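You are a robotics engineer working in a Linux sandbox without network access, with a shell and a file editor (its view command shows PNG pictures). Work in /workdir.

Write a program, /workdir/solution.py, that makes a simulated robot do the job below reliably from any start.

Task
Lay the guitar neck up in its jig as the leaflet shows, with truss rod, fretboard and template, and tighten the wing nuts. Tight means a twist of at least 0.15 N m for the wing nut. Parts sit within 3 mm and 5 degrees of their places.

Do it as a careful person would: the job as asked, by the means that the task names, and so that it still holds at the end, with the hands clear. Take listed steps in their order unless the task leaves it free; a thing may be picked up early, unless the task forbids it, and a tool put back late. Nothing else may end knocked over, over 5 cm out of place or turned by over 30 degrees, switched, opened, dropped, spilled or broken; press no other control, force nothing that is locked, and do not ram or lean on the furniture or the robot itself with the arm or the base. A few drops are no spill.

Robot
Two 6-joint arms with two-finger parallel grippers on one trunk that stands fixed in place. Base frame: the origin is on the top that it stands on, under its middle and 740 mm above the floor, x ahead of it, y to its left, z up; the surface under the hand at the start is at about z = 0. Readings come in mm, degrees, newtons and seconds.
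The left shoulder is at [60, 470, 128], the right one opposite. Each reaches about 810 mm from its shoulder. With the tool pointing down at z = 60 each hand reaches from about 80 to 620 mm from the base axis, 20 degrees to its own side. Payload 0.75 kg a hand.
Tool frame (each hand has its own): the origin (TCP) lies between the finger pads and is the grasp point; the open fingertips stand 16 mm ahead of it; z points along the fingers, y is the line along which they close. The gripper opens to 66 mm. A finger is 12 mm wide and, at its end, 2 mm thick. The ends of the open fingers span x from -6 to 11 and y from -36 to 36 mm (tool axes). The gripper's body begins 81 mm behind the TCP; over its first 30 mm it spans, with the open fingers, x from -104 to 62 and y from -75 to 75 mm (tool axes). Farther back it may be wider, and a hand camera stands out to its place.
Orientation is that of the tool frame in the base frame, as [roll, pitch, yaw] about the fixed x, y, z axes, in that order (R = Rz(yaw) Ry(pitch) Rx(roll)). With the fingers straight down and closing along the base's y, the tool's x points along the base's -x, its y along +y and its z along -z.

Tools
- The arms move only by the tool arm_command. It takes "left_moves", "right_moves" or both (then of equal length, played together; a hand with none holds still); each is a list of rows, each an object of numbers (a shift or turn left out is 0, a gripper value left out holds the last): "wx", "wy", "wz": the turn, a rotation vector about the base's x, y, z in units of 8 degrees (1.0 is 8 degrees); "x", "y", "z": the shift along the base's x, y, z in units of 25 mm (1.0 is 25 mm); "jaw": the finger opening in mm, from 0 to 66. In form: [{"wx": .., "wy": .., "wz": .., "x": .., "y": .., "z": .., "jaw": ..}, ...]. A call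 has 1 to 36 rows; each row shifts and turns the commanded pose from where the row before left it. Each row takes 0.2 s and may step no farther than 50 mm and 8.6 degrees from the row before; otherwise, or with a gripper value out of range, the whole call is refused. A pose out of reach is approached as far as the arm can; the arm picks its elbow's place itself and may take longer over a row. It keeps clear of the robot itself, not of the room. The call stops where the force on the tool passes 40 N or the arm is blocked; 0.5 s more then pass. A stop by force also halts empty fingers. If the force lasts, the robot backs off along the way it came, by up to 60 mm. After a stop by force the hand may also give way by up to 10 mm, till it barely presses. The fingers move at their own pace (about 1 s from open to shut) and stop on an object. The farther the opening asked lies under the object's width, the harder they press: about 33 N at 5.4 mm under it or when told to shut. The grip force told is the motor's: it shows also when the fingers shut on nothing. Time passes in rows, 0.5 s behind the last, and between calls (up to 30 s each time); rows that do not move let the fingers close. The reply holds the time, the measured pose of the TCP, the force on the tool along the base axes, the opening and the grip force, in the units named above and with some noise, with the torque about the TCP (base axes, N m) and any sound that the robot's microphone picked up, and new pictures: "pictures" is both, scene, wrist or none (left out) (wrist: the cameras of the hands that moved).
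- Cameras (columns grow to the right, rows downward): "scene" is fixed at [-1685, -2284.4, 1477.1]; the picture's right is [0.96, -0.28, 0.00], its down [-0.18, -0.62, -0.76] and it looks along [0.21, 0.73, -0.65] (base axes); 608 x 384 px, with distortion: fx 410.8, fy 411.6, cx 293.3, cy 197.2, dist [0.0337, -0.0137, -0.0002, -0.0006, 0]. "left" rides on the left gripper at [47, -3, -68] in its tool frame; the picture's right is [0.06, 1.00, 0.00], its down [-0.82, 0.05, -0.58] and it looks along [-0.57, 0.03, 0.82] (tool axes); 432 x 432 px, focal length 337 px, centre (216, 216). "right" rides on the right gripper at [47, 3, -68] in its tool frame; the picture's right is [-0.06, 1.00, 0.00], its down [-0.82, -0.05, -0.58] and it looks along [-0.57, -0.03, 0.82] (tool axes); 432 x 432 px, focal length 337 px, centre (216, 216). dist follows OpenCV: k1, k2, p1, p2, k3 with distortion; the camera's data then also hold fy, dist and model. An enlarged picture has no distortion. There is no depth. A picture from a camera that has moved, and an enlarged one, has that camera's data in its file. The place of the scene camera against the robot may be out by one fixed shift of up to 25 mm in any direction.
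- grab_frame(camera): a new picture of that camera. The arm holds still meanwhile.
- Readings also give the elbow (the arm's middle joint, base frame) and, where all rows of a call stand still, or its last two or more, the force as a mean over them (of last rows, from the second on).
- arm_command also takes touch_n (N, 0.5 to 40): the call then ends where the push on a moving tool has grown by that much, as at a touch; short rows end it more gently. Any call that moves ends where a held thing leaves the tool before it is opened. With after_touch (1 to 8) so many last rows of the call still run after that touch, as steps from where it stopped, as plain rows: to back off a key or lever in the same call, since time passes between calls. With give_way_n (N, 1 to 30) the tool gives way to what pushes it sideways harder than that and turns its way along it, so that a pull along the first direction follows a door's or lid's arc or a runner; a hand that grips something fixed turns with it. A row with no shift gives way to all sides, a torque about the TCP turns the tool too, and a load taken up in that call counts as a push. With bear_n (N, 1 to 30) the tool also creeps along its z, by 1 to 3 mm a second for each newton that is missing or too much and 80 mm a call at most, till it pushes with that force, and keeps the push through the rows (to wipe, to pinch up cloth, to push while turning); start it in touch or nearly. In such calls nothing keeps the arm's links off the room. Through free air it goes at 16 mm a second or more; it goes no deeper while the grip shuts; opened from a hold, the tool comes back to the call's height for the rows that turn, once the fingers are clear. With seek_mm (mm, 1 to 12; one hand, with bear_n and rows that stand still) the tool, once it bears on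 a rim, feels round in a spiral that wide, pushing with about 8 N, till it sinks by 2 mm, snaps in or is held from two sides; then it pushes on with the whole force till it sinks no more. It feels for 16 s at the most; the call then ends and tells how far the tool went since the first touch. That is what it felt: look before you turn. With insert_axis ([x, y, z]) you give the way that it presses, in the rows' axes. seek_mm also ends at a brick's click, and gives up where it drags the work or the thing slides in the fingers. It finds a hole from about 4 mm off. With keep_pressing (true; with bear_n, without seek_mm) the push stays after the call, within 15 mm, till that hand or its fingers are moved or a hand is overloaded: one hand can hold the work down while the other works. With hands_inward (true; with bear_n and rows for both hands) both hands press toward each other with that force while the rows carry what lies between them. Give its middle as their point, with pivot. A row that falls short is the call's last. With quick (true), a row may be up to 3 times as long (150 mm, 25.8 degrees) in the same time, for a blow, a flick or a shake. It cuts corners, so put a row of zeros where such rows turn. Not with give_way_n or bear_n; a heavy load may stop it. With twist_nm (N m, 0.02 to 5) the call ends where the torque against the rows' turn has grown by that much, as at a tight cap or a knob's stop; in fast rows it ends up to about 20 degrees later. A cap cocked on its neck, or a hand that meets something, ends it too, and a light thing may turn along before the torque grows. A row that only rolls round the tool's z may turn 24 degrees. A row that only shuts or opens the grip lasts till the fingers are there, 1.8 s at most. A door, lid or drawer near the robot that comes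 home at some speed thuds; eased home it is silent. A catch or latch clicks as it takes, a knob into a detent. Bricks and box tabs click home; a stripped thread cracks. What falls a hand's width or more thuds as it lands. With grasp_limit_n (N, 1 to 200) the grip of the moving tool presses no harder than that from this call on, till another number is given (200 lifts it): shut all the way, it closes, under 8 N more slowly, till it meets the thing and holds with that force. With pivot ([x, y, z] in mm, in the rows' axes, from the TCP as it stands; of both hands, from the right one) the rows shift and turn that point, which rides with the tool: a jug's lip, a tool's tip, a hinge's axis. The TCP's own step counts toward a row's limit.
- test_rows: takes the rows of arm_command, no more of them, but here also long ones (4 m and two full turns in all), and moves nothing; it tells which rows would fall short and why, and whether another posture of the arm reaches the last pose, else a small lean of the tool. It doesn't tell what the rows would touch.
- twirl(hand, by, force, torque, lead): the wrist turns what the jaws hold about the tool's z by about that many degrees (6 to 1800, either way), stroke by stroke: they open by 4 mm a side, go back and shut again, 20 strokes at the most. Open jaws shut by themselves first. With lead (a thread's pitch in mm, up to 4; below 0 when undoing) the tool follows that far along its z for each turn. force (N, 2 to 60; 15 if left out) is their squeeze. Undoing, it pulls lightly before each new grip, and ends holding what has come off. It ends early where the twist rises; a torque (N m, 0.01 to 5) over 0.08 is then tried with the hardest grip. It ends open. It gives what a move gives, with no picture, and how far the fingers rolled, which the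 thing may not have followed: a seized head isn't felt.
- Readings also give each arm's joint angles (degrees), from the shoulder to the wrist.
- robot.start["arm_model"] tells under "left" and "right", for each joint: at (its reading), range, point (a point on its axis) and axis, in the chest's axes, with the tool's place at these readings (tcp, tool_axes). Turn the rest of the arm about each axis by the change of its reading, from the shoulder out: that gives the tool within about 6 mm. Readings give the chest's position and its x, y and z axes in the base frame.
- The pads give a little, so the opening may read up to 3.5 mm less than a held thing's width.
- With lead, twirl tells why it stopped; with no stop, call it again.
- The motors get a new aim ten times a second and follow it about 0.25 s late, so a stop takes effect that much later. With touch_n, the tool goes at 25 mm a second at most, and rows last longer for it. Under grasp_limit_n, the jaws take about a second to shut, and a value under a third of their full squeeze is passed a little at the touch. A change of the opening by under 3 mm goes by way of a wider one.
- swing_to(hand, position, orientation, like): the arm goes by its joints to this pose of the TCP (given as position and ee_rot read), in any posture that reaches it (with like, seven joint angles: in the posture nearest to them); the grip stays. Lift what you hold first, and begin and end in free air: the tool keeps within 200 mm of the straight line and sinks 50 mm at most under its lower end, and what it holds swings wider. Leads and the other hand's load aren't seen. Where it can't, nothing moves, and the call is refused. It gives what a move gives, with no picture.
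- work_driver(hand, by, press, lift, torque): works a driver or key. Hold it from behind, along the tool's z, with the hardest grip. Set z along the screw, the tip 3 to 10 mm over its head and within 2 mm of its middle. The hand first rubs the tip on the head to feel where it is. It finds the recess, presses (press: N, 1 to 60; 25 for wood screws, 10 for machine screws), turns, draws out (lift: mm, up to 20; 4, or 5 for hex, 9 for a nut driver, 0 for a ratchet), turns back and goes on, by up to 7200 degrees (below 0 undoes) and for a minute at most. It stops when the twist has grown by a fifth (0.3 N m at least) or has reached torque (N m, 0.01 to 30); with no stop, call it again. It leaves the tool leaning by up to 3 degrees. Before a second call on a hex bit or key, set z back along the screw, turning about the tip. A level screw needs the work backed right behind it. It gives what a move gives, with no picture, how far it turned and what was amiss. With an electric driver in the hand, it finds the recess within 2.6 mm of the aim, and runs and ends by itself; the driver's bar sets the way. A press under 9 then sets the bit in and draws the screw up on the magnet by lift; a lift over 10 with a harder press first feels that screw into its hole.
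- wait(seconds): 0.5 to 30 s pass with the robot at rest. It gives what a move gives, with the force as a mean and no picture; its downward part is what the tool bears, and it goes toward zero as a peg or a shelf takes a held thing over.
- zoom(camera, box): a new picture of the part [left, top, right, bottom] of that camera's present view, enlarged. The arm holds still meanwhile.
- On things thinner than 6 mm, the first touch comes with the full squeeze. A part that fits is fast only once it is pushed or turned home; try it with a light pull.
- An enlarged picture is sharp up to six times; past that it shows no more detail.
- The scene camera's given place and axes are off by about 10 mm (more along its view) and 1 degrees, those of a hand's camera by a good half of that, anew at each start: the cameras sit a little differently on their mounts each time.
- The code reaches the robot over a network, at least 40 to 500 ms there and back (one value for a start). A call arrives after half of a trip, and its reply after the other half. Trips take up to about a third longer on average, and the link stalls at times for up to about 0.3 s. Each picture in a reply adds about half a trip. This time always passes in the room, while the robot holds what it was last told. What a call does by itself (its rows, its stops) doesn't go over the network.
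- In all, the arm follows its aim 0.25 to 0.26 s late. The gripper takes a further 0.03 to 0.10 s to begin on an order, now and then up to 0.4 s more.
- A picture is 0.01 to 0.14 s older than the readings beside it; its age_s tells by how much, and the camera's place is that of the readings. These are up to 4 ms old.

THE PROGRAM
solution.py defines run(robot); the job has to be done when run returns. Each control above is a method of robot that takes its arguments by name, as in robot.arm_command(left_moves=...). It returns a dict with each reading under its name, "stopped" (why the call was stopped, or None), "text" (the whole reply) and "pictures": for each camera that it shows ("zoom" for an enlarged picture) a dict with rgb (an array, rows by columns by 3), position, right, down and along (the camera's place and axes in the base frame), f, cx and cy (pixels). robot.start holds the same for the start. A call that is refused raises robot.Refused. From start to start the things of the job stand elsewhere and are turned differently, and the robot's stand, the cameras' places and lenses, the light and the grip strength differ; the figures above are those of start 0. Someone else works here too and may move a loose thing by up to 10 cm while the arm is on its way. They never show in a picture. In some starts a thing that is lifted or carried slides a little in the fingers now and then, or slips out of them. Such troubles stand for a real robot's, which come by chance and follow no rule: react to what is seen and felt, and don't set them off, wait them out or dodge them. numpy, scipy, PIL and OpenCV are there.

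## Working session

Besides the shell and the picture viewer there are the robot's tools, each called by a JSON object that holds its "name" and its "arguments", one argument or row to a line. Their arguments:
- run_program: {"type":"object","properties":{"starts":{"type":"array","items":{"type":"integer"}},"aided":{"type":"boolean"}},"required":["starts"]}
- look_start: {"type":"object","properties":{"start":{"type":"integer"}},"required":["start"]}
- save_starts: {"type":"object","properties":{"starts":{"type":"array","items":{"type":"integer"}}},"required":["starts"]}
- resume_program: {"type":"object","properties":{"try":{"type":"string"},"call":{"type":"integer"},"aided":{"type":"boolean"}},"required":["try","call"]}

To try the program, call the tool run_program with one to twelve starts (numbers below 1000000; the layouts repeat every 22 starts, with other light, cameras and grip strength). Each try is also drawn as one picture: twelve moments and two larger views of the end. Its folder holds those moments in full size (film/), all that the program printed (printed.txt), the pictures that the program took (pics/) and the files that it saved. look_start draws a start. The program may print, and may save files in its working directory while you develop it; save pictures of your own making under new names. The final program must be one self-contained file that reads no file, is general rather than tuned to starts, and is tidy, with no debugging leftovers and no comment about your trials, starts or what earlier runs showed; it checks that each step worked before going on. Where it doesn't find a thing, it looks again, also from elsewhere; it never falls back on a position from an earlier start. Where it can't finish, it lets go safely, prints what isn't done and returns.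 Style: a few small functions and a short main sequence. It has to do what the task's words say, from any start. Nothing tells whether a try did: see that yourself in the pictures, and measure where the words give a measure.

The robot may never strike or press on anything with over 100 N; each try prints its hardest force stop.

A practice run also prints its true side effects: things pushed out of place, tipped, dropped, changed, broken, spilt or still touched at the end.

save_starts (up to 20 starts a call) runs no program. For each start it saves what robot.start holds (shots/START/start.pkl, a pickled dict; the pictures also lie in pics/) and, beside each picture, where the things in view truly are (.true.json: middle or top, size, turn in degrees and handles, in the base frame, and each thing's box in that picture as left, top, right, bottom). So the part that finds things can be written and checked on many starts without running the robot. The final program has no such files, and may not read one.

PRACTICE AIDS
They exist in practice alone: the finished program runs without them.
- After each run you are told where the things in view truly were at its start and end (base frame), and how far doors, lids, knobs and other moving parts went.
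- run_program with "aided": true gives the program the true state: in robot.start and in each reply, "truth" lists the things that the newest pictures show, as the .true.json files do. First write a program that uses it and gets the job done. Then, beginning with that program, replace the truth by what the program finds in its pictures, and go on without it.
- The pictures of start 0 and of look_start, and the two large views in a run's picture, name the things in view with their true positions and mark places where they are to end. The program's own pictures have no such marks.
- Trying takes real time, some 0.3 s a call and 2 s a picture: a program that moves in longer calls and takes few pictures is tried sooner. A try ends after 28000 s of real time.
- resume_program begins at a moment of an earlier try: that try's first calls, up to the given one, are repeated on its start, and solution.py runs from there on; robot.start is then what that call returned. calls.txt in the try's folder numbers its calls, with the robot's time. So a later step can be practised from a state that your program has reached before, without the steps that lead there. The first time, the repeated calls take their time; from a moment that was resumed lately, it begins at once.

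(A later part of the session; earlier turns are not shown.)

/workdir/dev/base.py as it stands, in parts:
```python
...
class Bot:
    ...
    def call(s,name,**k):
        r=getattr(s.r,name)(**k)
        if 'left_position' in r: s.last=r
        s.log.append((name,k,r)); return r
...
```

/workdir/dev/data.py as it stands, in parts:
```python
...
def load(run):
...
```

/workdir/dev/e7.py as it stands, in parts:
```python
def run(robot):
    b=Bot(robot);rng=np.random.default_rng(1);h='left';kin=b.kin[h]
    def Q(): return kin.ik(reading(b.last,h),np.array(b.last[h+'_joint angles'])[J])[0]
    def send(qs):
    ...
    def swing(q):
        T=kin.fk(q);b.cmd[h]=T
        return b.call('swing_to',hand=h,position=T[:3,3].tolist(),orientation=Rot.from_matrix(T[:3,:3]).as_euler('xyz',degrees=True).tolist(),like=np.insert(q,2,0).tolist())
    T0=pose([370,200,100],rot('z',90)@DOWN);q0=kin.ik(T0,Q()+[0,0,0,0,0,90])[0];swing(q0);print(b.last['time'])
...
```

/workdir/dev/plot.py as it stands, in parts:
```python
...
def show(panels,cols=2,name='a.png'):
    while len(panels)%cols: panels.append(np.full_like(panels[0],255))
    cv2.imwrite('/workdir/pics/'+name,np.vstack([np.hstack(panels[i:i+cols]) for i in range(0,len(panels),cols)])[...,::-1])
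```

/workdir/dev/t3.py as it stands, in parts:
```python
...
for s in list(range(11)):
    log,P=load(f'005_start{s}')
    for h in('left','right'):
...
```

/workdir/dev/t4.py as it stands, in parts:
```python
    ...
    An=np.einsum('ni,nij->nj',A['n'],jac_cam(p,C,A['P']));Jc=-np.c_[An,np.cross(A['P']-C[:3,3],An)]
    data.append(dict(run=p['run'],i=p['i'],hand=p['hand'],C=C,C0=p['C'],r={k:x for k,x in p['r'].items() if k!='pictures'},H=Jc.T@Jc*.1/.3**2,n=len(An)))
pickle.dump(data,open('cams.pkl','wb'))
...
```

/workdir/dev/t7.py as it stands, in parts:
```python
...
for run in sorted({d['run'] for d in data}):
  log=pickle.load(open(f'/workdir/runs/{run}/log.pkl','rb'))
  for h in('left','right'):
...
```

View /workdir/pics/a.png

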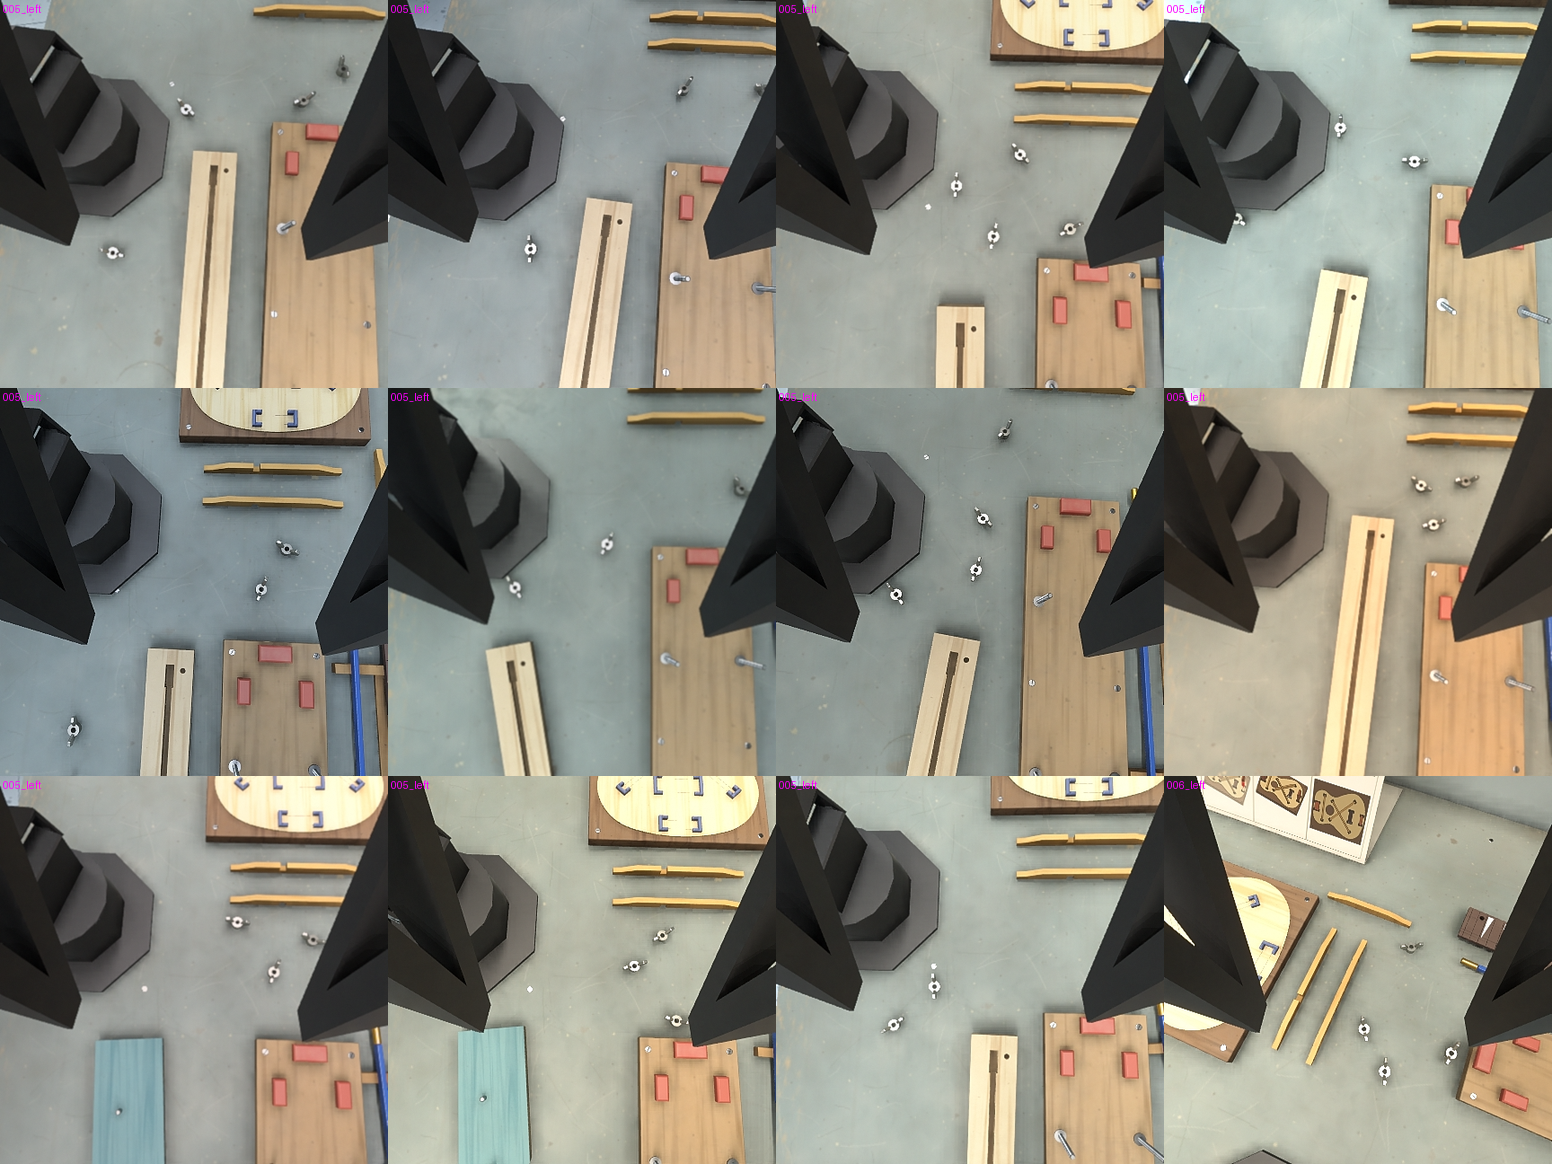

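```bash
mkdir -p /workdir/src && cd /workdir/src && cat > a_geometry.py <<'EOF'
"""Lays a guitar neck up in its jig.

The hand cameras match edge models of the parts. One Kalman filter holds the places of the parts, on the bench
or in a hand, together with the errors of the arms' readings and of the cameras' mounts. Lengths are in mm.
"""
import cv2
import numpy as np
from scipy.linalg import block_diag
from scipy.spatial import ConvexHull
from scipy.spatial.transform import Rotation

inv, norm = np.linalg.inv, np.linalg.norm
SIDE = {'left': 1, 'right': -1}
OTHER = {'left': 'right', 'right': 'left'}


class Trouble(Exception):
    """A step cannot be finished."""


# ---------------------------------------------------------------- poses and kinematics

def rot(axes, degrees):
    return Rotation.from_euler(axes, degrees, degrees=True).as_matrix()


def pose(position, turn=np.eye(3)):
    T = np.eye(4)
    T[:3, :3], T[:3, 3] = turn, position
    return T


def flat(x, y, z, yaw=0):
    return pose([x, y, z], rot('z', yaw))


def raised(T, height):
    return flat(0, 0, height) @ T


def yaw_of(T):
    return np.degrees(np.arctan2(T[1, 0], T[0, 0]))


def tilt_of(T):
    return np.degrees(np.arccos(np.clip(T[2, 2], -1, 1)))


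def apply(T, points):
    return np.asarray(points, float) @ T[:3, :3].T + T[:3, 3]


def moved(T, twist):
    """T shifted by twist[:3] and turned about its own origin by the rotation vector twist[3:]."""
    return pose(T[:3, 3] + twist[:3], cv2.Rodrigues(np.array(twist[3:6], float))[0] @ T[:3, :3])


def twist_to(T, start):
    return np.r_[T[:3, 3] - start[:3, 3], Rotation.from_matrix(T[:3, :3] @ start[:3, :3].T).as_rotvec()]


def lever(A, B):
    """Turns a twist about the origin of A into the same twist about the origin of B."""
    L = np.eye(6)
    L[:3, 3:] = np.cross(np.eye(3), B[:3, 3] - A[:3, 3]).T
    return L


def spread(shift, turn):
    """Standard deviations of a twist, from mm and degrees."""
    return np.r_[np.broadcast_to(shift, 3), np.radians(np.broadcast_to(turn, 3))]


DOWN = pose([0, 0, 0], np.diag([-1., 1, -1]))
JOINTS = [0, 1, 3, 4, 5, 6]


class Chain:
    """Kinematics of one arm, in degrees."""

    def __init__(self, start, hand):
        model, chest = start['arm_model'][hand], np.array(start['chest position'])
        self.home, self.limits, self.points, axes = (np.array(model[key], float)[JOINTS]
                                                     for key in ('at', 'range', 'point', 'axis'))
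        self.points += chest
        self.axes = axes / norm(axes, axis=1, keepdims=True)
        self.tool = pose(model['tcp'] + chest, Rotation.from_matrix(np.transpose(model['tool_axes'])).as_matrix())

    def forward(self, q):
        """The tool's pose and its twist per degree of each joint."""
        T, axes, points = np.eye(4), [], []
        for axis, point, angle in zip(self.axes, self.points, np.radians(q - self.home)):
            axes.append(T[:3, :3] @ axis)
            points.append(apply(T, point))
            R = cv2.Rodrigues(axis * angle)[0]
            T = T @ pose(point - R @ point, R)
        T = T @ self.tool
        return T, np.radians(np.hstack([np.cross(axes, T[:3, 3] - points), axes]).T)

    def guess(self, T):
        q = np.r_[self.home[0], 15, 90, 0, 75, 0]
        now, then = (X[:3, 3] - 200 * X[:3, 2] - self.points[0] for X in (self.tool, T))
        q[0] += np.degrees(np.arctan2(np.cross(now, then) @ self.axes[0], now[:2] @ then[:2]))
        F, J = self.forward(q)
        q[5] = yaw_of(inv(F) @ T) * np.sign(J[3:, 5] @ F[:3, 2])
        return q

    def inverse(self, T, seed=None):
        """Joint angles for a pose, and by how many mm they miss it."""
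        q = self.guess(T) if seed is None else np.array(seed, float)
        weights = np.r_[1, 1, 1, 200, 200, 200]
        for _ in range(30):
            F, J = self.forward(q)
            miss, J = twist_to(T, F) * weights, J * weights[:, None]
            if norm(miss) < .01:
                break
            step = np.linalg.solve(J.T @ J + .01 * np.eye(6), J.T @ miss)
            q += step * min(1, 20 / abs(step).max())
            q[:5] = np.clip(q[:5], *self.limits[:5].T)
        if seed is None:
            q[5] = (q[5] + 180) % 360 - 180
        return q, norm(miss)


EOF
cat > b_shapes.py <<'EOF'
# ---------------------------------------------------------------- what the parts look like

# Mean and spread of log(red / green), log(blue / green) and log brightness, all against the bench.
COLOURS = dict(
    bench=([0, 0, 0], [.04, .05, .25]), wood=([.23, -.26, 0], [.06, .08, .25]),
    maple=([.12, -.14, .42], [.05, .08, .2]), red=([.74, -.07, -.15], [.18, .1, .3]),
    teal=([-.27, .04, .15], [.09, .05, .25]), blue=([-.45, .8, -.3], [.2, .25, .35]),
    brown=([.29, -.04, -.5], [.07, .06, .25]), white=([.05, .05, .5], [.05, .06, .2]),
    orange=([.47, -.85, 0], [.1, .22, .3]), brass=([.25, -.9, -.1], [.15, .4, .5]),
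    steel=([0, .03, 0], [.08, .12, .8]), black=([.03, .03, -1.5], [.1, .12, .45]))
COLOUR = {name: k for k, name in enumerate(COLOURS)}
COLOUR_MEAN, COLOUR_SPREAD = np.float32(list(COLOURS.values())).transpose(1, 0, 2)
RIM, CREASE, HOLE, ROUND = range(4)


def rectangle(x, y, length, width):
    return [(x + i * length / 2, y + j * width / 2) for i, j in ((-1, -1), (1, -1), (1, 1), (-1, 1))]


def circle(x, y, radius, corners=16):
    return [(x + radius * np.cos(a), y + radius * np.sin(a)) for a in np.arange(corners) * 2 * np.pi / corners]


class Shape:
    """Edge points, coloured spots and convex solids of a part. Its origin lies in its underside."""

    def __init__(self):
        self.edges = np.zeros((0, 14))    # point, outward, tangent, way to the opposite edge, colour, kind
        self.spots = np.zeros((0, 5))     # point, colour, weight (below 0: must not have that colour)
        self.solids = []

    def line(self, a, b, outward, colour, kind=RIM, depth=(0, 0, 0)):
        a, b = np.array(a, float), np.array(b, float)
        count = max(1, int(norm(b - a) / 1.5 - .77))
        rest = np.r_[outward, (b - a) / norm(b - a), depth, COLOUR[colour], kind]
        rows = np.c_[np.linspace(a, b, count + 2)[1:-1], np.tile(rest, (count, 1))]
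        self.edges = np.vstack([self.edges, rows])

    def outline(self, corners, z, colour, kind=RIM, depth=0, skip=(), frame=np.eye(3)):
        corners = np.c_[corners, np.full(len(corners), z)] @ frame.T
        for k, (a, b) in enumerate(zip(corners, np.roll(corners, -1, 0))):
            if k not in skip:
                outward = np.cross(b - a, frame[:, 2]) / norm(b - a) * (-1 if kind == HOLE else 1)
                self.line(a, b, outward, colour, kind, frame[:, 2] * depth)

    def solid(self, corners, low, high, frame=np.eye(3)):
        self.hull(np.array([(*corner, z) for corner in corners for z in (low, high)]) @ frame.T)

    def hull(self, points):
        self.solids.append(np.unique(ConvexHull(points).equations.round(5), axis=0))

    def slab(self, corners, low, high, colour, skip=()):
        """A flat piece that is told by its upper edges."""
        self.outline(corners, high, colour, CREASE, low - high, skip)

    def lump(self, corners, low, high, colour, skip=(), frame=np.eye(3)):
        """A piece that is told by its silhouette."""
        self.outline(corners, high, colour, RIM, low - high, skip, frame)
        self.outline(corners, low, colour, RIM, high - low, skip, frame)
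        self.solid(corners, low, high, frame)

    def cylinder(self, a, b, radius, colour):
        for side in (radius, -radius):
            self.line(a, b, (0, 0, 0), colour, ROUND, (side, 0, 0))

    def paint(self, points, colour, weight=1):
        self.spots = np.vstack([self.spots, [(*point, COLOUR[colour], weight) for point in points]])

    def paint_rims(self, colour, count, inside=3, outside=6, weight=1):
        """Spots just inside and outside the upper edges of that colour."""
        rows = self.edges[(self.edges[:, 12] == COLOUR[colour]) & (self.edges[:, 13] < HOLE) & (self.edges[:, 11] <= 0)]
        rows = rows[np.linspace(0, len(rows) - 1, count).astype(int)]
        self.paint(rows[:, :3] - inside * rows[:, 3:6], colour, weight)
        self.paint(rows[:, :3] + outside * rows[:, 3:6], colour, -.7 * weight)


JIG_TOP, NECK_THICK, HEAD_THICK, BOARD_THICK, BAR_THICK, BLOCK_THICK, REST_TOP = 17, 21.8, 15.8, 6, 16, 18, 12
STUD_TOP, PIN_LENGTH = 75, 26
STUDS = [(-205, 46), (-205, -46), (-5, 46), (-5, -46)]
PIN_HOLES = [(-302.5, 16), (82.5, -14)]
BOARD_X, TEMPLATE_X = -93, 229.5
INLAYS = [(199, 222, 19, -14.9), (131.35, 151.7, 19.6, -15.6), (71.1, 89.6, 20.4, -17.2), (17.6, 34, 20.9, -17.7),
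          (-30.2, -15.5, 21.4, -18.2), (-92.2, -79.9, 21.9, -18.6), (-144.4, -134, 22.4, -19.5),
          (-174.3, -165.25, 22.6, -19), (-201.1, -193, 22.9, -19.4)]
TEMPLATE = [(-86, -23), (-74, -24), (-40, -36), (79, -1), (86, 10), (72, 22.5), (18, 25.5), (-28, 31), (-46, 34),
            (-64, 26), (-86, 23)]
WING = [(6.5, 2), (12, 5), (17, 14), (16, 18), (12, 18), (5, 10)]
HUB = (7, 10, 2.8)


def jig_shape():
    s = Shape()
    s.slab(rectangle(0, 0, 699.8, 124.4), 0, JIG_TOP, 'wood')
    s.solid(rectangle(0, 0, 699.8, 124.4), 0, JIG_TOP)
    stops = [(336.9, 0, 17.75, 39.3), (-336.9, 0, 17.75, 39.3)]
    stops += [(x, y * side, 29.5, 15) for x, y in ((-290.2, 37.2), (100.1, 35.5)) for side in (1, -1)]
    for stop in stops:
        s.lump(rectangle(*stop), JIG_TOP, JIG_TOP + 9, 'red')
    for x, y in STUDS:
        s.cylinder((x, y, JIG_TOP + 6), (x, y, STUD_TOP - 2), 3, 'steel')
        s.outline(circle(x, y, 7), JIG_TOP + 3, 'steel', depth=-3)
    s.paint_rims('wood', 70)
    s.paint_rims('red', 30, 5, 7, 2)
    return s


def neck_shape():
    s = Shape()
    shaft = [(-327.5, -28.9), (142.5, -24.45), (142.5, 24.45), (-327.5, 28.9)]
    head = [(142.5, -24.45), (167.4, -42), (327.5, -42), (327.5, 42), (167.4, 42), (142.5, 24.45)]
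    s.slab(shaft, 0, NECK_THICK, 'maple')
    s.slab(head, 0, HEAD_THICK, 'teal', skip=[5])
    s.solid(shaft, 0, NECK_THICK)
    s.solid(head, 0, HEAD_THICK)
    slot = [(-309.2, 5.3), (-282.1, 5.3), (-282.1, 3.65), (123.5, 3.65)]
    s.outline([(x, -y) for x, y in slot] + slot[::-1], NECK_THICK, 'maple', HOLE)
    for x, y in PIN_HOLES:
        s.outline(circle(x, y, 3.33), NECK_THICK, 'maple', HOLE)
    s.paint_rims('maple', 50, 5)
    s.paint_rims('teal', 30, 5)
    return s


def rod_shape():
    s = Shape()
    s.lump(rectangle(12, 0, 404, 5.6), 0, 8.6, 'blue', skip=[3])
    s.cylinder((-213, 0, 4.5), (-191, 0, 4.5), 4.4, 'brass')
    s.outline(circle(0, 4.5, 4.4), -214, 'brass', depth=24, frame=rot('xz', [90, 90]))
    s.paint_rims('blue', 60, 2.8, 9)
    s.paint([(x, 0, 6) for x in (-209, -202, -195)], 'brass', 3)
    s.paint([(x, 0, 6) for x in (-209, -202, -195, 220, 226)], 'blue', -3)
    return s


def board_shape():
    s = Shape()
    corners = [(-232.5, -27), (232.5, -22.5), (232.5, 22.5), (-232.5, 27)]
    s.slab(corners, 0, BOARD_THICK, 'brown')
    s.solid(corners, 0, BOARD_THICK)
    for x, y in PIN_HOLES:
        s.outline(circle(x - BOARD_X, y, 3.32), BOARD_THICK, 'brown', HOLE)
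    for start, end, base, tip in INLAYS:
        s.outline([(start, tip), (end, base), (start, base)], BOARD_THICK, 'white')
        s.paint([(start + (end - start) / 3, y, BOARD_THICK) for y in (7, 14)], 'white', 2)
    s.paint_rims('brown', 60)
    return s


def template_shape():
    s = Shape()
    s.slab(TEMPLATE, 0, BOARD_THICK, 'white')
    s.solid(TEMPLATE, 0, BOARD_THICK)
    for x, y in ((-64, 0), (14, 10)):
        s.outline(circle(x, y, 6.3), BOARD_THICK, 'red')
        s.paint([(*p, BOARD_THICK) for p in circle(x, y, 4.7, 4)], 'red', 2)
    s.paint_rims('white', 50)
    return s


def bar_shape():
    s = Shape()
    s.slab(rectangle(0, 0, 24, 116), 0, BAR_THICK, 'orange')
    s.solid(rectangle(0, 0, 24, 116), 0, BAR_THICK)
    for y in (46, -46):
        s.outline(circle(0, y, 3.83), BAR_THICK, 'orange', HOLE)
    s.paint_rims('orange', 40, 4, 12)
    return s


def block_shape():
    s = Shape()
    s.slab(rectangle(0, 0, 32, 90), 0, BLOCK_THICK, 'wood')
    s.solid(rectangle(0, 0, 32, 90), 0, BLOCK_THICK)
    s.paint_rims('wood', 40, 4, 12)
    return s


def pin_shape():
    s = Shape()
    s.cylinder((0, 0, 1.5), (0, 0, PIN_LENGTH - 1.5), 3, 'brass')
    for z, depth in ((PIN_LENGTH - .6, -20), (.6, 20)):
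        s.outline(circle(0, 0, 2.6, 10), z, 'brass', depth=depth)
    s.paint([(0, 0, z) for z in range(12, 26, 2)], 'brass')
    s.paint([(*p, z) for p in circle(0, 0, 8, 6) for z in (14, 24)], 'brass', -.4)
    return s


def nut_shape():
    s = Shape()
    radius, height, bore = HUB
    s.lump(circle(0, 0, radius), 0, height, 'steel')
    s.outline(circle(0, 0, bore), height, 'steel', HOLE)
    for yaw in (0, 180):
        s.lump(WING, -1.75, 1.75, 'steel', skip=[len(WING) - 1], frame=rot('xz', [90, yaw]))
    s.paint([(0, 0, height - 1)], 'black', 5)
    s.paint([(*p, height) for p in circle(0, 0, 5.5, 6)], 'steel', .5)
    s.paint([(x * side, 0, z) for x, z in ((10, 10), (13, 13), (14.5, 17)) for side in (1, -1)], 'steel')
    s.paint([(x, y * side, 8) for x, y in ((-14, 13), (0, 17), (14, 13)) for side in (1, -1)], 'steel', -1)
    s.paint([(26 * side, 0, 14) for side in (1, -1)], 'steel', -1)
    return s


def finger_shape(opening):
    """Both fingers in the tool's frame, with the edges that the hand's camera sees."""
    s = Shape()
    for side in (1, -1):
        ridge_tip, ridge, tip_near, tip_far, far, root = (np.array([x, (y + opening / 2) * side, z]) for x, y, z in (
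            (7.4, 2.2, 17), (14.75, 17.5, -19), (6.45, 0, 17), (-2.35, 0, 17), (-19, 4.6, -29), (20, 6, -45)))
        s.line(ridge_tip, ridge, (0, 0, 1), 'black')
        s.line(tip_far, tip_near, (0, -side, 0), 'black')
        s.line(far, tip_far, (0, -side, 0), 'black')
        s.hull([ridge_tip, 2 * ridge - ridge_tip, tip_near, tip_far, 1.4 * far - .4 * tip_far, root])
    return s


SHAPES = dict(jig=jig_shape(), neck=neck_shape(), rod=rod_shape(), board=board_shape(), template=template_shape(),
              bar=bar_shape(), block=block_shape(), pin=pin_shape(), nut=nut_shape())


def kind_of(part):
    return part.split()[0]


EOF
cat > c_vision.py <<'EOF'
# ---------------------------------------------------------------- matching shapes to pictures

def log_colours(rgb):
    logs = np.log(np.float32(rgb) + 4)
    return np.dstack([logs[..., 0] - logs[..., 1], logs[..., 2] - logs[..., 1], logs.mean(-1)])


def bench_colour(images):
    """The commonest near-grey colour."""
    pixels = np.vstack([log_colours(cv2.blur(rgb, (3, 3))).reshape(-1, 3) for rgb in images])
    pixels = pixels[(pixels[:, 2] > 4.3) & (pixels[:, 2] < 5.45)]
    counts = cv2.GaussianBlur(np.histogram2d(*pixels[:, :2].T, bins=60, range=[[-.3, .3]] * 2)[0], (0, 0), 2)[:38]
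    peak = np.array(np.unravel_index(counts.argmax(), counts.shape)) / 100 - .295
    return np.float32(np.median(pixels[abs(pixels[:, :2] - peak).max(1) < .05], 0))


class Picture:
    """A hand camera's picture, with the state of the arm that took it."""

    def __init__(self, data, hand, joints, opening, bench):
        self.hand, self.joints, self.fingers = hand, joints, finger_shape(opening)
        self.f, self.centre, self.size = data['f'], np.array([data['cx'], data['cy']]), len(data['rgb'])
        self.colours = log_colours(cv2.GaussianBlur(np.float32(data['rgb']), (0, 0), .6)) - bench
        grey = (abs(self.colours[..., :2]).max(-1) < .04) & (abs(self.colours[..., 2]) < .5)
        if grey.mean() > .05:
            self.colours[..., 2] -= .7 * np.median(self.colours[grey, 2])
        self.maps = {}

    def project(self, points):
        return points[..., :2] / np.maximum(points[..., 2:], 1) * self.f + self.centre

    def slopes(self, points, origin):
        """Pixels by which points move, per twist about origin."""
        shift = np.dstack([np.tile(np.eye(2), (len(points), 1, 1)), -points[:, :2] / points[:, 2:]])
        shift *= self.f / points[:, 2:, None]
        return np.dstack([shift, np.cross((points - origin)[:, None], shift)])

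    def classes(self):
        """Per pixel, at half size, how much it looks like each material; 0 where the robot is in the way."""
        colours = cv2.resize(self.colours, None, fx=.5, fy=.5, interpolation=cv2.INTER_AREA)
        misfit = (((colours[..., None, :] - COLOUR_MEAN) / COLOUR_SPREAD) ** 2).sum(-1)
        likely = np.exp(-misfit / 2) / COLOUR_SPREAD.prod(1)
        shares = likely / (likely.sum(-1, keepdims=True) + .05)
        light = colours[..., 2]
        detail = light - (cv2.medianBlur(np.uint8(np.clip(light * 50 + 150, 0, 255)), 21) / 50 - 3)
        grey = np.exp(-(norm(cv2.blur(colours[..., :2], (3, 3)), axis=-1) / .13) ** 4)
        shares[..., COLOUR['steel']] = grey * np.clip(cv2.GaussianBlur(abs(detail), (0, 0), .7) / .2 - .2, 0, 1)
        shares[..., COLOUR['black']] = np.clip(-cv2.Laplacian(cv2.blur(light, (2, 2)), -1, ksize=3) / -2.5, 0, 1)
        robot = cv2.morphologyEx(np.uint8(light < -.95), cv2.MORPH_OPEN, np.ones((7, 7), np.uint8))
        return np.float32((shares - .3) * (cv2.dilate(robot, np.ones((5, 5), np.uint8)) == 0)[..., None])

    def likeness(self, pixels, colours, blur=0):
        """How much the pixels look like these colours: from -0.3 to 0.7, and 0 where they cannot be seen."""
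        if not self.maps:
            self.maps[0] = np.pad(self.classes(), ((1, 1), (1, 1), (0, 0)))
        if blur not in self.maps:
            self.maps[blur] = cv2.GaussianBlur(self.maps[0], (0, 0), blur, borderType=cv2.BORDER_REPLICATE)
        cells = np.clip(pixels / 2 + 1, 0, self.size // 2 + 1).astype(int)
        return self.maps[blur][cells[..., 1], cells[..., 0], colours]


def hidden(points, solids):
    """Which points, in the camera's frame, lie behind a solid."""
    ends = points * (1 - 4 / norm(points, axis=1, keepdims=True))
    behind = np.zeros(len(points), bool)
    for planes in solids:
        rate = ends @ planes[:, :3].T + 1e-9
        cut = (.8 - planes[:, 3]) / rate
        behind |= np.where(rate < 0, cut, 0).max(1) < np.where(rate > 0, cut, 1).min(1).clip(None, 1)
    return behind


def visible_edges(picture, shape, T, solids):
    """The shape's edge points that show when it lies at T in the camera's frame, some 4 px apart."""
    rows = shape.edges
    point, (outward, tangent, depth) = apply(T, rows[:, :3]), (rows[:, k:k + 3] @ T[:3, :3].T for k in (3, 6, 9))
    kind, colour = rows[:, 13], rows[:, 12].astype(int)
    curved = kind == ROUND
    across = np.cross(tangent[curved], point[curved])
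    outward[curved] = across / norm(across, axis=1, keepdims=True) * rows[curved, 9:10]
    point[curved] += outward[curved]
    pixel = picture.project(point)
    normal = (picture.project(point + tangent / 10) - pixel)[:, ::-1] * [1, -1]
    normal *= np.sign(((picture.project(point + outward / 10) - pixel) * normal).sum(1))[:, None]
    normal /= norm(normal, axis=1, keepdims=True) + 1e-9
    flank = ((picture.project(point + depth) - pixel) * normal).sum(1)
    shows = (flank < .7) | curved | (kind == CREASE) & (flank > 3.5)
    k = np.flatnonzero(shows & (point[:, 2] > 20) & (abs(pixel - picture.size / 2) < picture.size / 2 - 4).all(1))
    cell = np.c_[pixel[k] // 4, (np.arctan2(*normal[k].T) * 2 / np.pi + .3) % 4 // 1] @ [1, 500, 250000]
    k = k[np.unique(cell, return_index=True)[1]]
    k = k[~hidden(point[k], solids)]
    slopes = np.einsum('ni,nij->nj', normal[k], picture.slopes(point[k], T[:3, 3]))
    return pixel[k], normal[k], slopes, colour[k], ((kind == CREASE) & (flank > 1) | (kind == HOLE))[k]


def find_edges(picture, pixel, normal, colour, darker, reach):
    """Along each normal: how well each step of colour suits the edge, and how far out it lies."""
    steps = np.arange(-reach - 3, reach + 3.01, .5)
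    grid = pixel[:, None] + normal[:, None] * steps[:, None] - .5
    along = (normal[:, ::-1] * [1, -1])[:, None]
    seen = sum(cv2.remap(picture.colours, *np.float32(grid + along * k).transpose(2, 0, 1), cv2.INTER_LINEAR,
                         borderMode=cv2.BORDER_REPLICATE) for k in (-1, 0, 1)) / 3

    def at(values, shift):
        return values[:, 6 + shift:len(steps) - 6 + shift]

    misfit = (((seen - COLOUR_MEAN[colour, None]) / COLOUR_SPREAD[colour, None]) ** 2).sum(-1)
    rgb = np.exp(seen @ np.float32([[2, -1, -1], [-1, -1, 2], [3, 3, 3]]) / 3)
    slope = norm(at(rgb, 1) - at(rgb, -1), axis=-1)
    before, after = np.roll(slope, 1, 1), np.roll(slope, -1, 1)
    contrast = norm((at(seen, 3) - at(seen, -3)) * [2, 2, 1], axis=-1)
    leaves = np.where(darker[:, None], at(seen, 4)[..., 2] < at(seen, -4)[..., 2] - .08,
                      (at(misfit, 4) > at(misfit, -4) + 1.5) | (colour == COLOUR['steel'])[:, None])
    merit = ((slope >= before) & (slope > after) & leaves) * np.clip(contrast / .3 - .3, 0, 1)
    merit /= 1 + (np.minimum(at(misfit, -4), at(misfit, -6)) / 12) ** 3
    merit[:, [0, -1]] = 0
    fraction = (before - after) / 4 / np.minimum(before - 2 * slope + after, -1e-6)
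    return merit, steps[6:-6] + np.clip(fraction, -.3, .3), at(seen, 0)[..., 2].max(1) < -.95


def rough_fit(picture, shape, T, prior, solids, blur):
    """The twist, drawn from the prior, that best puts the shape's spots on their colours."""
    points = apply(T, shape.spots[:, :3])
    shows = (points[:, 2] > 30) & ~hidden(points, solids)
    shows &= (abs(picture.project(points) - picture.size / 2) < .6 * picture.size).all(1)
    points, colours, weights = points[shows], shape.spots[shows, 3].astype(int), shape.spots[shows, 4]
    pixel, slopes = picture.project(points), picture.slopes(points, T[:3, 3])
    mean, cov, random = np.zeros(6), prior, np.random.default_rng(0)
    for blur in [b for b in (4, 3, 2, 1.5, 1) if b <= blur] + [1, 1]:
        tries = random.multivariate_normal(mean, cov, 1500, check_valid='ignore')
        score = picture.likeness(pixel + np.tensordot(tries, slopes, (1, 2)), colours, blur) @ weights
        best = tries[np.argsort((tries @ inv(prior) * tries).sum(1) / 4 - score)[:50]]
        mean, cov = best.mean(0), np.cov(best.T) * 1.5
    return mean


def fit(picture, shape, T, prior, solids):
    """Fits a shape expected at T. Gives the information on its twist (matrix and vector), how many edge points
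    should show, and the share of them that do."""
    slopes = visible_edges(picture, shape, T, solids)[2]
    if len(slopes) < 10:
        return None, None, 0, 0
    doubt = np.sqrt(np.percentile((slopes @ prior * slopes).sum(1), 80))
    twist, reach = np.zeros(7), np.clip(2.5 * doubt + 2, 4, 44)
    if doubt > 5 and len(shape.spots):
        twist[:6], reach = rough_fit(picture, shape, T, prior, solids, doubt / 4), 12
    stiffness = block_diag(inv(prior), 6)       # the seventh unknown is by how many px all edges seem to swell
    for reach in np.geomspace(reach, 3, 2 + int(np.log2(reach / 3))).round():
        pixel, normal, slopes, colour, darker = visible_edges(picture, shape, moved(T, twist), solids)
        if len(pixel) < 10:
            return None, None, 0, 0
        merit, offset, covered = find_edges(picture, pixel, normal, colour, darker, reach)
        slopes, rows = np.c_[slopes, ~darker], np.arange(len(pixel))
        offset += (slopes[:, :6] @ twist[:6])[:, None]
        for width in np.geomspace(reach / 1.5, reach / 4, 4):
            weight = merit / (1 + ((offset - (slopes @ twist)[:, None]) / width) ** 2) ** 2
            pick = weight.argmax(1)
            matrix, vector = (slopes.T * weight[rows, pick]) @ slopes, slopes.T @ (weight * offset)[rows, pick]
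            twist = np.linalg.solve(matrix + stiffness, vector)
    agree = (merit[rows, pick] > .15) & (abs(offset[rows, pick] - slopes @ twist) < 1.5)
    count = (agree | ~covered).sum()
    swell = matrix[:6, 6] / (matrix[6, 6] + stiffness[6, 6])
    return matrix[:6, :6] - np.outer(swell, matrix[6, :6]), vector[:6] - swell * vector[6], count, agree.sum() / max(count, 1)


EOF
cat > d_world.py <<'EOF'
# ---------------------------------------------------------------- where things are

OFFSET_SPREAD = np.array([.6, 1.5, 2.5, 1.5, 2, 3])      # degrees between the joints and their readings
PLAY_SPREAD = np.array([.06, .1, .15, .15, .2, .15])     # the part of that which changes with posture and load


def given_mount(hand):
    return pose([47, -3 * SIDE[hand], -68], rot('xyz', [-35.07, 0, 90 - 3.41 * SIDE[hand]]))


class World:
    """A tree of frames (bench, hands, cameras, parts) with one covariance over all their errors."""

    def __init__(self, chains, joints):
        self.chains, self.joints = chains, joints
        self.value, self.parent, self.slot, self.cov = {}, {}, {}, np.zeros((0, 0))
        for hand in SIDE:
            self.put((hand, 'offset'), np.zeros(6), OFFSET_SPREAD)
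            self.put((hand, 'play'), np.zeros(6), PLAY_SPREAD)
            self.put((hand, 'camera'), given_mount(hand), spread(5, .6), hand)

    def put(self, name, value, deviations, parent=None):
        """Enters a thing, or forgets what was known of it."""
        if name not in self.slot:
            self.slot[name] = slice(len(self.cov), len(self.cov) + 6)
            self.cov = np.pad(self.cov, (0, 6))
        self.value[name], self.parent[name] = value, parent
        self.cov[self.slot[name]] = self.cov[:, self.slot[name]] = 0
        self.loosen(name, deviations)

    def loosen(self, name, deviations, axes=np.eye(3)):
        axes = block_diag(axes, axes)
        self.cov[self.slot[name], self.slot[name]] += axes * np.square(deviations) @ axes.T

    def parts(self):
        return [name for name in self.value if isinstance(name, str)]

    def offsets(self, hand):
        return self.value[hand, 'offset'] + self.value[hand, 'play']

    def follow(self, hand, joints, change=0):
        """Takes new joint readings; the farther the arm went, the less of its play is still known."""
        keep, slot = np.exp(-norm(joints - self.joints[hand]) / 40 - change - .01), self.slot[hand, 'play']
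        self.joints[hand] = joints
        self.value[hand, 'play'] *= keep
        self.cov[slot] *= keep
        self.cov[:, slot] *= keep
        self.loosen((hand, 'play'), PLAY_SPREAD * np.sqrt(1 - keep ** 2))

    def frame(self, name):
        """A thing's pose in the base frame, and its twist per error of the state."""
        slopes = np.zeros((6, len(self.cov)))
        if name is None:
            return np.eye(4), slopes
        if name in SIDE:
            T, J = self.chains[name].forward(self.joints[name] + self.offsets(name))
            slopes[:, self.slot[name, 'offset']] = slopes[:, self.slot[name, 'play']] = J
            return T, slopes
        base, slopes = self.frame(self.parent[name])
        T = base @ self.value[name]
        slopes = lever(base, T) @ slopes
        slopes[:, self.slot[name]] += block_diag(base[:3, :3], base[:3, :3])
        return T, slopes

    def relative(self, name, to):
        (T, slopes), (base, base_slopes) = self.frame(name), self.frame(to)
        return inv(base) @ T, block_diag(base[:3, :3], base[:3, :3]).T @ (slopes - lever(base, T) @ base_slopes)

    def __getitem__(self, name):
        return self.frame(name)[0]

    def attach(self, name, parent):
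        """From now on the thing moves with that parent."""
        self.value[name], slopes = self.relative(name, parent)
        self.parent[name], change = parent, np.eye(len(self.cov))
        change[self.slot[name]] = slopes
        self.cov = change @ self.cov @ change.T

    def learn(self, slopes, matrix, vector):
        gain = self.cov @ slopes.T @ inv(matrix @ slopes @ self.cov @ slopes.T + np.eye(len(matrix)))
        step = gain @ vector
        self.cov -= gain @ matrix @ slopes @ self.cov
        self.cov = (self.cov + self.cov.T) / 2
        for name, value in self.value.items():
            self.value[name] = moved(value, step[self.slot[name]]) if value.ndim == 2 else value + step[self.slot[name]]

    def assume(self, name, to, T, deviations):
        """Takes it as known that a thing lies at T against another."""
        now, slopes = self.relative(name, to)
        self.learn(slopes, np.diag(deviations ** -2.), twist_to(T, now) / deviations ** 2)

    def solids(self, picture):
        """All that can hide an edge, as planes in the camera's frame."""
        camera = self[picture.hand, 'camera']
        things = [(SHAPES[kind_of(part)], part) for part in self.parts()] + [(picture.fingers, picture.hand)]
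        views = [(shape, inv(self[name]) @ camera) for shape, name in things]
        return [planes @ view for shape, view in views for planes in shape.solids]

    def match(self, picture, name, shape, solids):
        """Learns from a shape in a picture. Gives the share of its edges found, or None if too few should show."""
        T, slopes = self.relative(name, (picture.hand, 'camera'))
        noise = np.diag(spread(.12, .04) ** 2)
        matrix, vector, count, share = fit(picture, shape, T, slopes @ self.cov @ slopes.T + noise, solids)
        if count < 10:
            return None
        if share > .45:
            damping = inv(np.eye(6) + matrix @ noise)
            self.learn(slopes, damping @ matrix, damping @ vector)
        return share

    def see(self, picture, parts=None):
        """Learns from all parts in a picture, the large and well-known ones first."""
        self.follow(picture.hand, picture.joints)
        parts = sorted(parts or self.parts(), key=lambda part: list(SHAPES).index(kind_of(part)))
        solids, shares = self.solids(picture), {}
        for part in parts:
            shares[part] = self.match(picture, part, SHAPES[kind_of(part)], solids)
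            if shares[part]:
                solids = self.solids(picture)
        return shares

    def camera_of(self, picture):
        tool = self.chains[picture.hand].forward(picture.joints + self.value[picture.hand, 'offset'])[0]
        return tool @ self.value[picture.hand, 'camera']


def scores(views, shape, height, places, blur):
    """How well a shape lying level at each place (x, y, yaw in radians) suits the pictures; about 1 at best."""
    spots, weights = np.float32(shape.spots), shape.spots[:, 4]
    x, y, yaw = np.float32(places).T[..., None]
    points = np.stack([x + np.cos(yaw) * spots[:, 0] - np.sin(yaw) * spots[:, 1],
                       y + np.sin(yaw) * spots[:, 0] + np.cos(yaw) * spots[:, 1], spots[:, 2] + height + 0 * x], -1)
    total, count = np.zeros(points.shape[:2]), np.zeros(points.shape[:2])
    for picture, camera in views:
        back = np.float32(inv(camera))
        value = picture.likeness(picture.project(points @ back[:3, :3].T + back[:3, 3]), spots[:, 3].astype(int), blur)
        total += value
        count += abs(value) > .02
    return total / np.maximum(count, 1) @ weights / (np.where(weights > 0, .7, -.3) @ weights)


def search(views, shape, height, area, tries=4000):
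    """Where in the area (low x, low y, high x, high y) the shape may lie: a list of (score, x, y, yaw), best first."""
    random, inner = np.random.default_rng(0), shape.spots[shape.spots[:, 4] > 0]
    cells = np.mgrid[1:views[0][0].size:2, 1:views[0][0].size:2].reshape(2, -1).T
    places = []
    for picture, camera in views:
        rays = np.c_[(cells - picture.centre) / picture.f, np.ones(len(cells))] @ camera[:3, :3].T
        for colour in np.unique(inner[:, 3]).astype(int):
            spots = inner[inner[:, 3] == colour]
            ground = camera[:2, 3] + rays[:, :2] * ((height + spots[:, 2].mean() - camera[2, 3]) / rays[:, 2:])
            ground = ground[(picture.likeness(cells, colour) > .2) & (rays[:, 2] < -.3)]
            count = min(len(ground) * 5, tries // len(views))
            if count:
                yaw, (u, v) = random.uniform(-np.pi, np.pi, count), random.choice(spots[:, :2], count).T
                x, y = random.choice(ground, count).T
                places.append(np.c_[x - np.cos(yaw) * u + np.sin(yaw) * v, y - np.sin(yaw) * u - np.cos(yaw) * v, yaw])
    places = np.vstack(places + [np.zeros((0, 3))])
    places = places[((places[:, :2] > area[:2]) & (places[:, :2] < area[2:])).all(1)]
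    size = np.ptp(inner[:, :2], axis=0).max() + 6
    blurs = (3, 2, 2, 1, 1, 0) if size > 60 else (1, 1, 0, 0, 0, 0)
    places = places[np.argsort(-scores(views, shape, height, places, blurs[0]))]
    found = []
    while len(places) and len(found) < 8:
        mean, cov = places[0], np.diag([size / 15, size / 15, .03 + 6 / size]) ** 2
        for blur in blurs:
            near = np.vstack([mean, random.multivariate_normal(mean, cov, 150)])
            score = scores(views, shape, height, near, blur)
            best = near[np.argsort(-score)[:10]]
            mean, cov = best[0], np.cov(best.T) * 1.5
        found.append((score.max(), *mean[:2], np.degrees(mean[2])))
        turned = np.cos(places[:, 2] - places[0, 2]) < (0 if size > 150 else -2)
        places = places[(norm(places[:, :2] - places[0, :2], axis=1) > max(size / 8, 20)) | turned]
    return sorted(found, reverse=True)


EOF
cd /workdir/dev && cat > lib.py <<'EOF'
import glob,pickle,time,json,sys
for _f in sorted(glob.glob('/workdir/src/[a-y]_*.py')): exec(compile(open(_f).read(),_f,'exec'))
np.set_printoptions(precision=2,suppress=True,linewidth=200)
def save(name,im): cv2.imwrite('/workdir/pics/'+name,np.ascontiguousarray(im[...,::-1]))
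def tile(ims,c):
    ims=list(ims)
    while len(ims)%c: ims.append(np.zeros_like(ims[0]))
    return np.vstack([np.hstack(ims[i:i+c]) for i in range(0,len(ims),c)])
def cam_pose(p): return pose(p['position'],Rotation.from_matrix(np.array([p['right'],p['down'],p['along']]).T).as_matrix())
def old(run):
    log=pickle.load(open(f'/workdir/runs/{run}/log.pkl','rb'));ch={h:Chain(log[0][2],h) for h in SIDE};raw=[]
    for i,(n,k,r) in enumerate(log):
        if 'left_position' in r: last=r
        for c,p in (r.get('pictures') or {}).items():
            h=k.get('camera') if c=='zoom' else c
            if h!='scene': raw.append((p,h,last,c=='zoom',i))
    bench={h:bench_colour([p['rgb'] for p,g,_,z,_ in raw if g==h and not z]) for h in SIDE};P=[]
    for p,h,r,z,i in raw:
        q=ch[h].inverse(cam_pose(p)@inv(given_mount(h)),np.array(r[h+'_joint angles'])[JOINTS])[0]
        pic=Picture(p,h,q,r[h+'_width'],bench[h]);pic.rgb=p['rgb'];pic.zoom=z;pic.i=i;P.append(pic)
    return World(ch,{h:ch[h].home.copy() for h in SIDE}),P
def overlay(w,pic,z=1.,text='',parts=None):
    im=cv2.resize(pic.rgb,None,fx=z,fy=z,interpolation=cv2.INTER_CUBIC);sol=w.solids(pic)
    for n in (parts or w.parts())+[pic.hand]:
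        sh=pic.fingers if n in SIDE else SHAPES[kind_of(n)]
        px,nm,sl,col,dk=visible_edges(pic,sh,w.relative(n,(pic.hand,'camera'))[0],[] if n in SIDE else sol)
        if not len(px): continue
        m,o,_=find_edges(pic,px,nm,col,dk,3);ok=((m>.15)&(abs(o)<1.5)).any(1)
        for u,g in zip(px,ok): cv2.circle(im,tuple(np.int32(u*z*8-4)),6,(0,255,0) if g else (255,0,255),-1,cv2.LINE_AA,3)
    im=np.ascontiguousarray(im[::-1,::-1]);cv2.putText(im,text,(3,12),0,.42,(255,255,0),1);return im
def truth(s):
    out={}
    for f in glob.glob(f'/workdir/shots/{s}/pics/*.true.json'):
        d=json.load(open(f))
        for t in (d if isinstance(d,list) else d['things']): out[(t['name'],tuple(t.get('middle',t.get('top'))))]=t
    return out
EOF
head -c 600 ../shots/0/pics/000_left.true.json
cat > u1.py <<'EOF'
from lib import *
ims=[]
for s in range(11):
    t=time.time();w,P=old(f'005_start{s}');t1=time.time()
    for p in P:
        w.follow(p.hand,p.joints);print(round(w.match(p,p.hand,p.fingers,[]),2),end=' ')
    t2=time.time()
    views=[(p,w.camera_of(p)) for p in P]
    f=search(views,SHAPES['jig'],0,(150,-400,600,400));t3=time.time()
    print('\n',s,np.array(f[:2]).tolist().__repr__()[:0],np.array(f[:2]).ravel(),round(t1-t,1),round(t2-t1,1),round(t3-t2,1))
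    w.put('jig',flat(f[0][1],f[0][2],0,f[0][3]),spread([20,20,.01],[.01,.01,3]))
    print('  ',[None if (v:=w.see(p)['jig']) is None else round(float(v),2) for p in P],w['jig'][:2,3],yaw_of(w['jig']).round(2),w.offsets('left'),w.offsets('right'))
EOF
python3 u1.py
```

```text
{"time_s": 0.0, "things": [{"name": "routed neck blank", "centre": [237.0, 136.0, 13.0], "size": [655.0, 84.0, 26.0], "yaw": -89.0, "tilt": 0, "foot_top_z": [0.0, 26.0]}, {"name": "truss rod", "centre": [473.0, 351.0, 17.0], "size": [428.0, 9.0, 9.0], "yaw": -90.0, "tilt": 0, "foot_top_z": [12.0, 21.0], "box": [173, 193, 350, 213]}, {"name": "locating pin", "centre": [358.0, -274.0, 22.0], "size": [6.0, 6.0, 26.0], "yaw": 111.0, "tilt": 0, "foot_top_z": [9.0, 35.0]}, {"name": "locating pin", "centre": [399.0, -258.0, 22.0], "size": [6.0, 6.0, 26.0], "yaw": 111.0, "tilt": 0, "foot_top_z": [9.0,0.99 1.0 1.0 1.0 1.0 1.0 0.98 0.96 1.0 1.0 
 0  [  0.48 365.14 147.99 -92.8    0.48 364.45 148.86 -92.94] 1.0 0.2 3.1
   [0.82, 0.95, 0.99, 0.93, 0.93, 0.95, None, 0.98, None, 0.9] [365.05 166.34] -90.26 [ 0.38 -0.52  0.5  -1.    0.84  3.01] [ 0.05  0.73 -0.09 -0.42  1.16  3.86]
1.0 0.89 1.0 1.0 0.98 0.98 0.98 0.99 1.0 1.0 
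 1  [  0.3  367.96 121.22 -90.98   0.29 369.43 121.11 -90.75] 0.8 0.2 3.4
   [0.89, 0.17, 0.96, 0.88, 0.97, 0.94, 0.82, 0.99, None, 0.92] [363.39 116.16] -90.01 [ 0.23  0.6  -0.91 -1.69  1.72  3.38] [ 0.77 -0.28  0.63 -1.5   0.63 -2.13]
1.0 0.83 0.99 0.98 0.99 0.95 0.97 0.98 1.0 0.98 
 2  [  0.57 368.31 -34.87 -90.75   0.57 369.06 -34.35 -90.46] 0.7 0.1 2.9
   [0.89, 0.87, 0.95, 0.97, 0.95, 0.92, None, 0.96, None, 1.0] [364.91 -38.83] -90.35 [ 0.12 -0.46  0.29  0.84  0.32  0.47] [ 0.88 -1.29  3.3  -2.01 -0.94 -1.19]
1.0 1.0 1.0 1.0 0.99 0.97 0.99 0.97 1.0 0.99 
 3  [  0.63 374.14  58.69 -90.36   0.63 374.17  58.76 -90.4 ] 0.7 0.1 2.3
   [0.87, 0.94, 0.92, 0.97, 0.92, 0.96, 1.0, 0.9, 0.78, 0.98] [366.79  65.08] -90.01 [-0.19 -0.07 -0.17  0.52  1.07  1.88] [-0.34 -1.04  1.25  1.46 -0.34 -1.63]
1.0 0.71 1.0 0.74 0.94 0.76 0.99 0.72 1.0 0.74 
 4  [  0.38 327.67 -28.01 -89.57   0.38 326.94 -28.62 -89.46] 0.6 0.1 2.3
   [0.87, 0.9, 0.95, 0.93, 0.91, 0.95, 0.33, 0.93, 0.94, 0.99] [317.59 -35.17] -90.3 [-0.4   0.22 -1.05  1.93  0.89  0.31] [ 0.18 -0.84  1.16  2.98 -0.59 -1.13]
0.85 0.99 1.0 1.0 0.97 0.89 1.0 1.0 1.0 0.99 
 5  [  0.32 382.41  97.16 -86.75   0.32 382.65  97.25 -86.85] 0.7 0.1 2.2
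   [0.7, 0.92, 0.89, 0.89, 0.94, 0.91, 0.98, 0.77, 1.0, 0.97] [365.73  62.03] -90.31 [-0.76 -0.24  0.27  4.12 -0.41 -1.27] [ 1.74 -0.5   1.1  -5.38 -1.35  1.38]
1.0 0.91 1.0 1.0 0.99 0.92 0.98 0.98 1.0 1.0 
 6  [  0.39 365.82 180.67 -87.96   0.31 357.94 369.12  90.99] 0.6 0.1 2.4
   [0.86, 0.94, 0.99, 0.95, 0.94, 0.94, 0.97, 0.97, None, 0.94] [369.79 163.38] -90.6 [ 0.98 -0.79  0.7  -0.48 -2.15  0.46] [-1.22 -0.47  0.78  1.14  1.7   1.15]
1.0 0.99 1.0 1.0 0.9 0.92 0.99 0.96 1.0 1.0 
 7  [  0.31 366.12  69.33 -91.16   0.31 366.22  69.45 -91.14] 0.7 0.1 2.3
   [0.96, 0.3, 0.93, 0.93, 0.95, 0.9, 0.92, 0.87, 0.97, 0.95] [376.61  70.44] -89.95 [-0.98 -0.16 -0.01  0.88 -1.18  1.74] [-1.05  0.32 -1.02  5.   -0.94  0.8 ]
1.0 0.99 0.99 0.99 0.97 0.96 1.0 0.96 1.0 1.0 
 8  [  0.59 362.01 -38.15 -90.71   0.59 362.22 -37.46 -90.59] 0.7 0.1 2.5
   [0.91, 0.18, 0.97, 0.9, 0.95, 0.95, 0.77, 0.92, 0.93, 0.98] [370.54 -31.9 ] -89.48 [-0.4   0.09 -0.22 -0.25  0.6  -0.53] [ 0.99  0.41 -0.43 -0.32 -1.91  1.87]
0.99 0.85 0.99 0.84 0.93 0.86 0.99 0.99 1.0 1.0 
 9  [  0.55 371.46 -27.65 -88.76   0.41 374.01 -31.71 -87.12] 0.7 0.1 2.3
   [0.93, 0.93, 0.97, 0.93, 0.9, 0.93, 1.0, 1.0, 0.85, 0.96] [369.61 -35.28] -90.13 [ 0.22  0.39 -0.83  0.06  0.23 -1.52] [-0.69  0.11 -0.3   2.17  0.14 -0.48]
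1.0 1.0 1.0 1.0 1.0 1.0 0.96 0.99 1.0 0.99 
 10  [  0.22 391.13 -28.91 -89.52   0.22 390.79 -28.14 -89.53] 0.6 0.1 2.5
   [0.79, 0.96, 0.86, 0.88, 0.87, 0.93, 0.8, 0.97, 0.85, 1.0] [368.74 -33.99] -89.2 [-1.74 -0.86  0.73  4.57  1.06 -0.26] [-0.48  0.48 -0.02  3.85 -1.14 -0.52]
```

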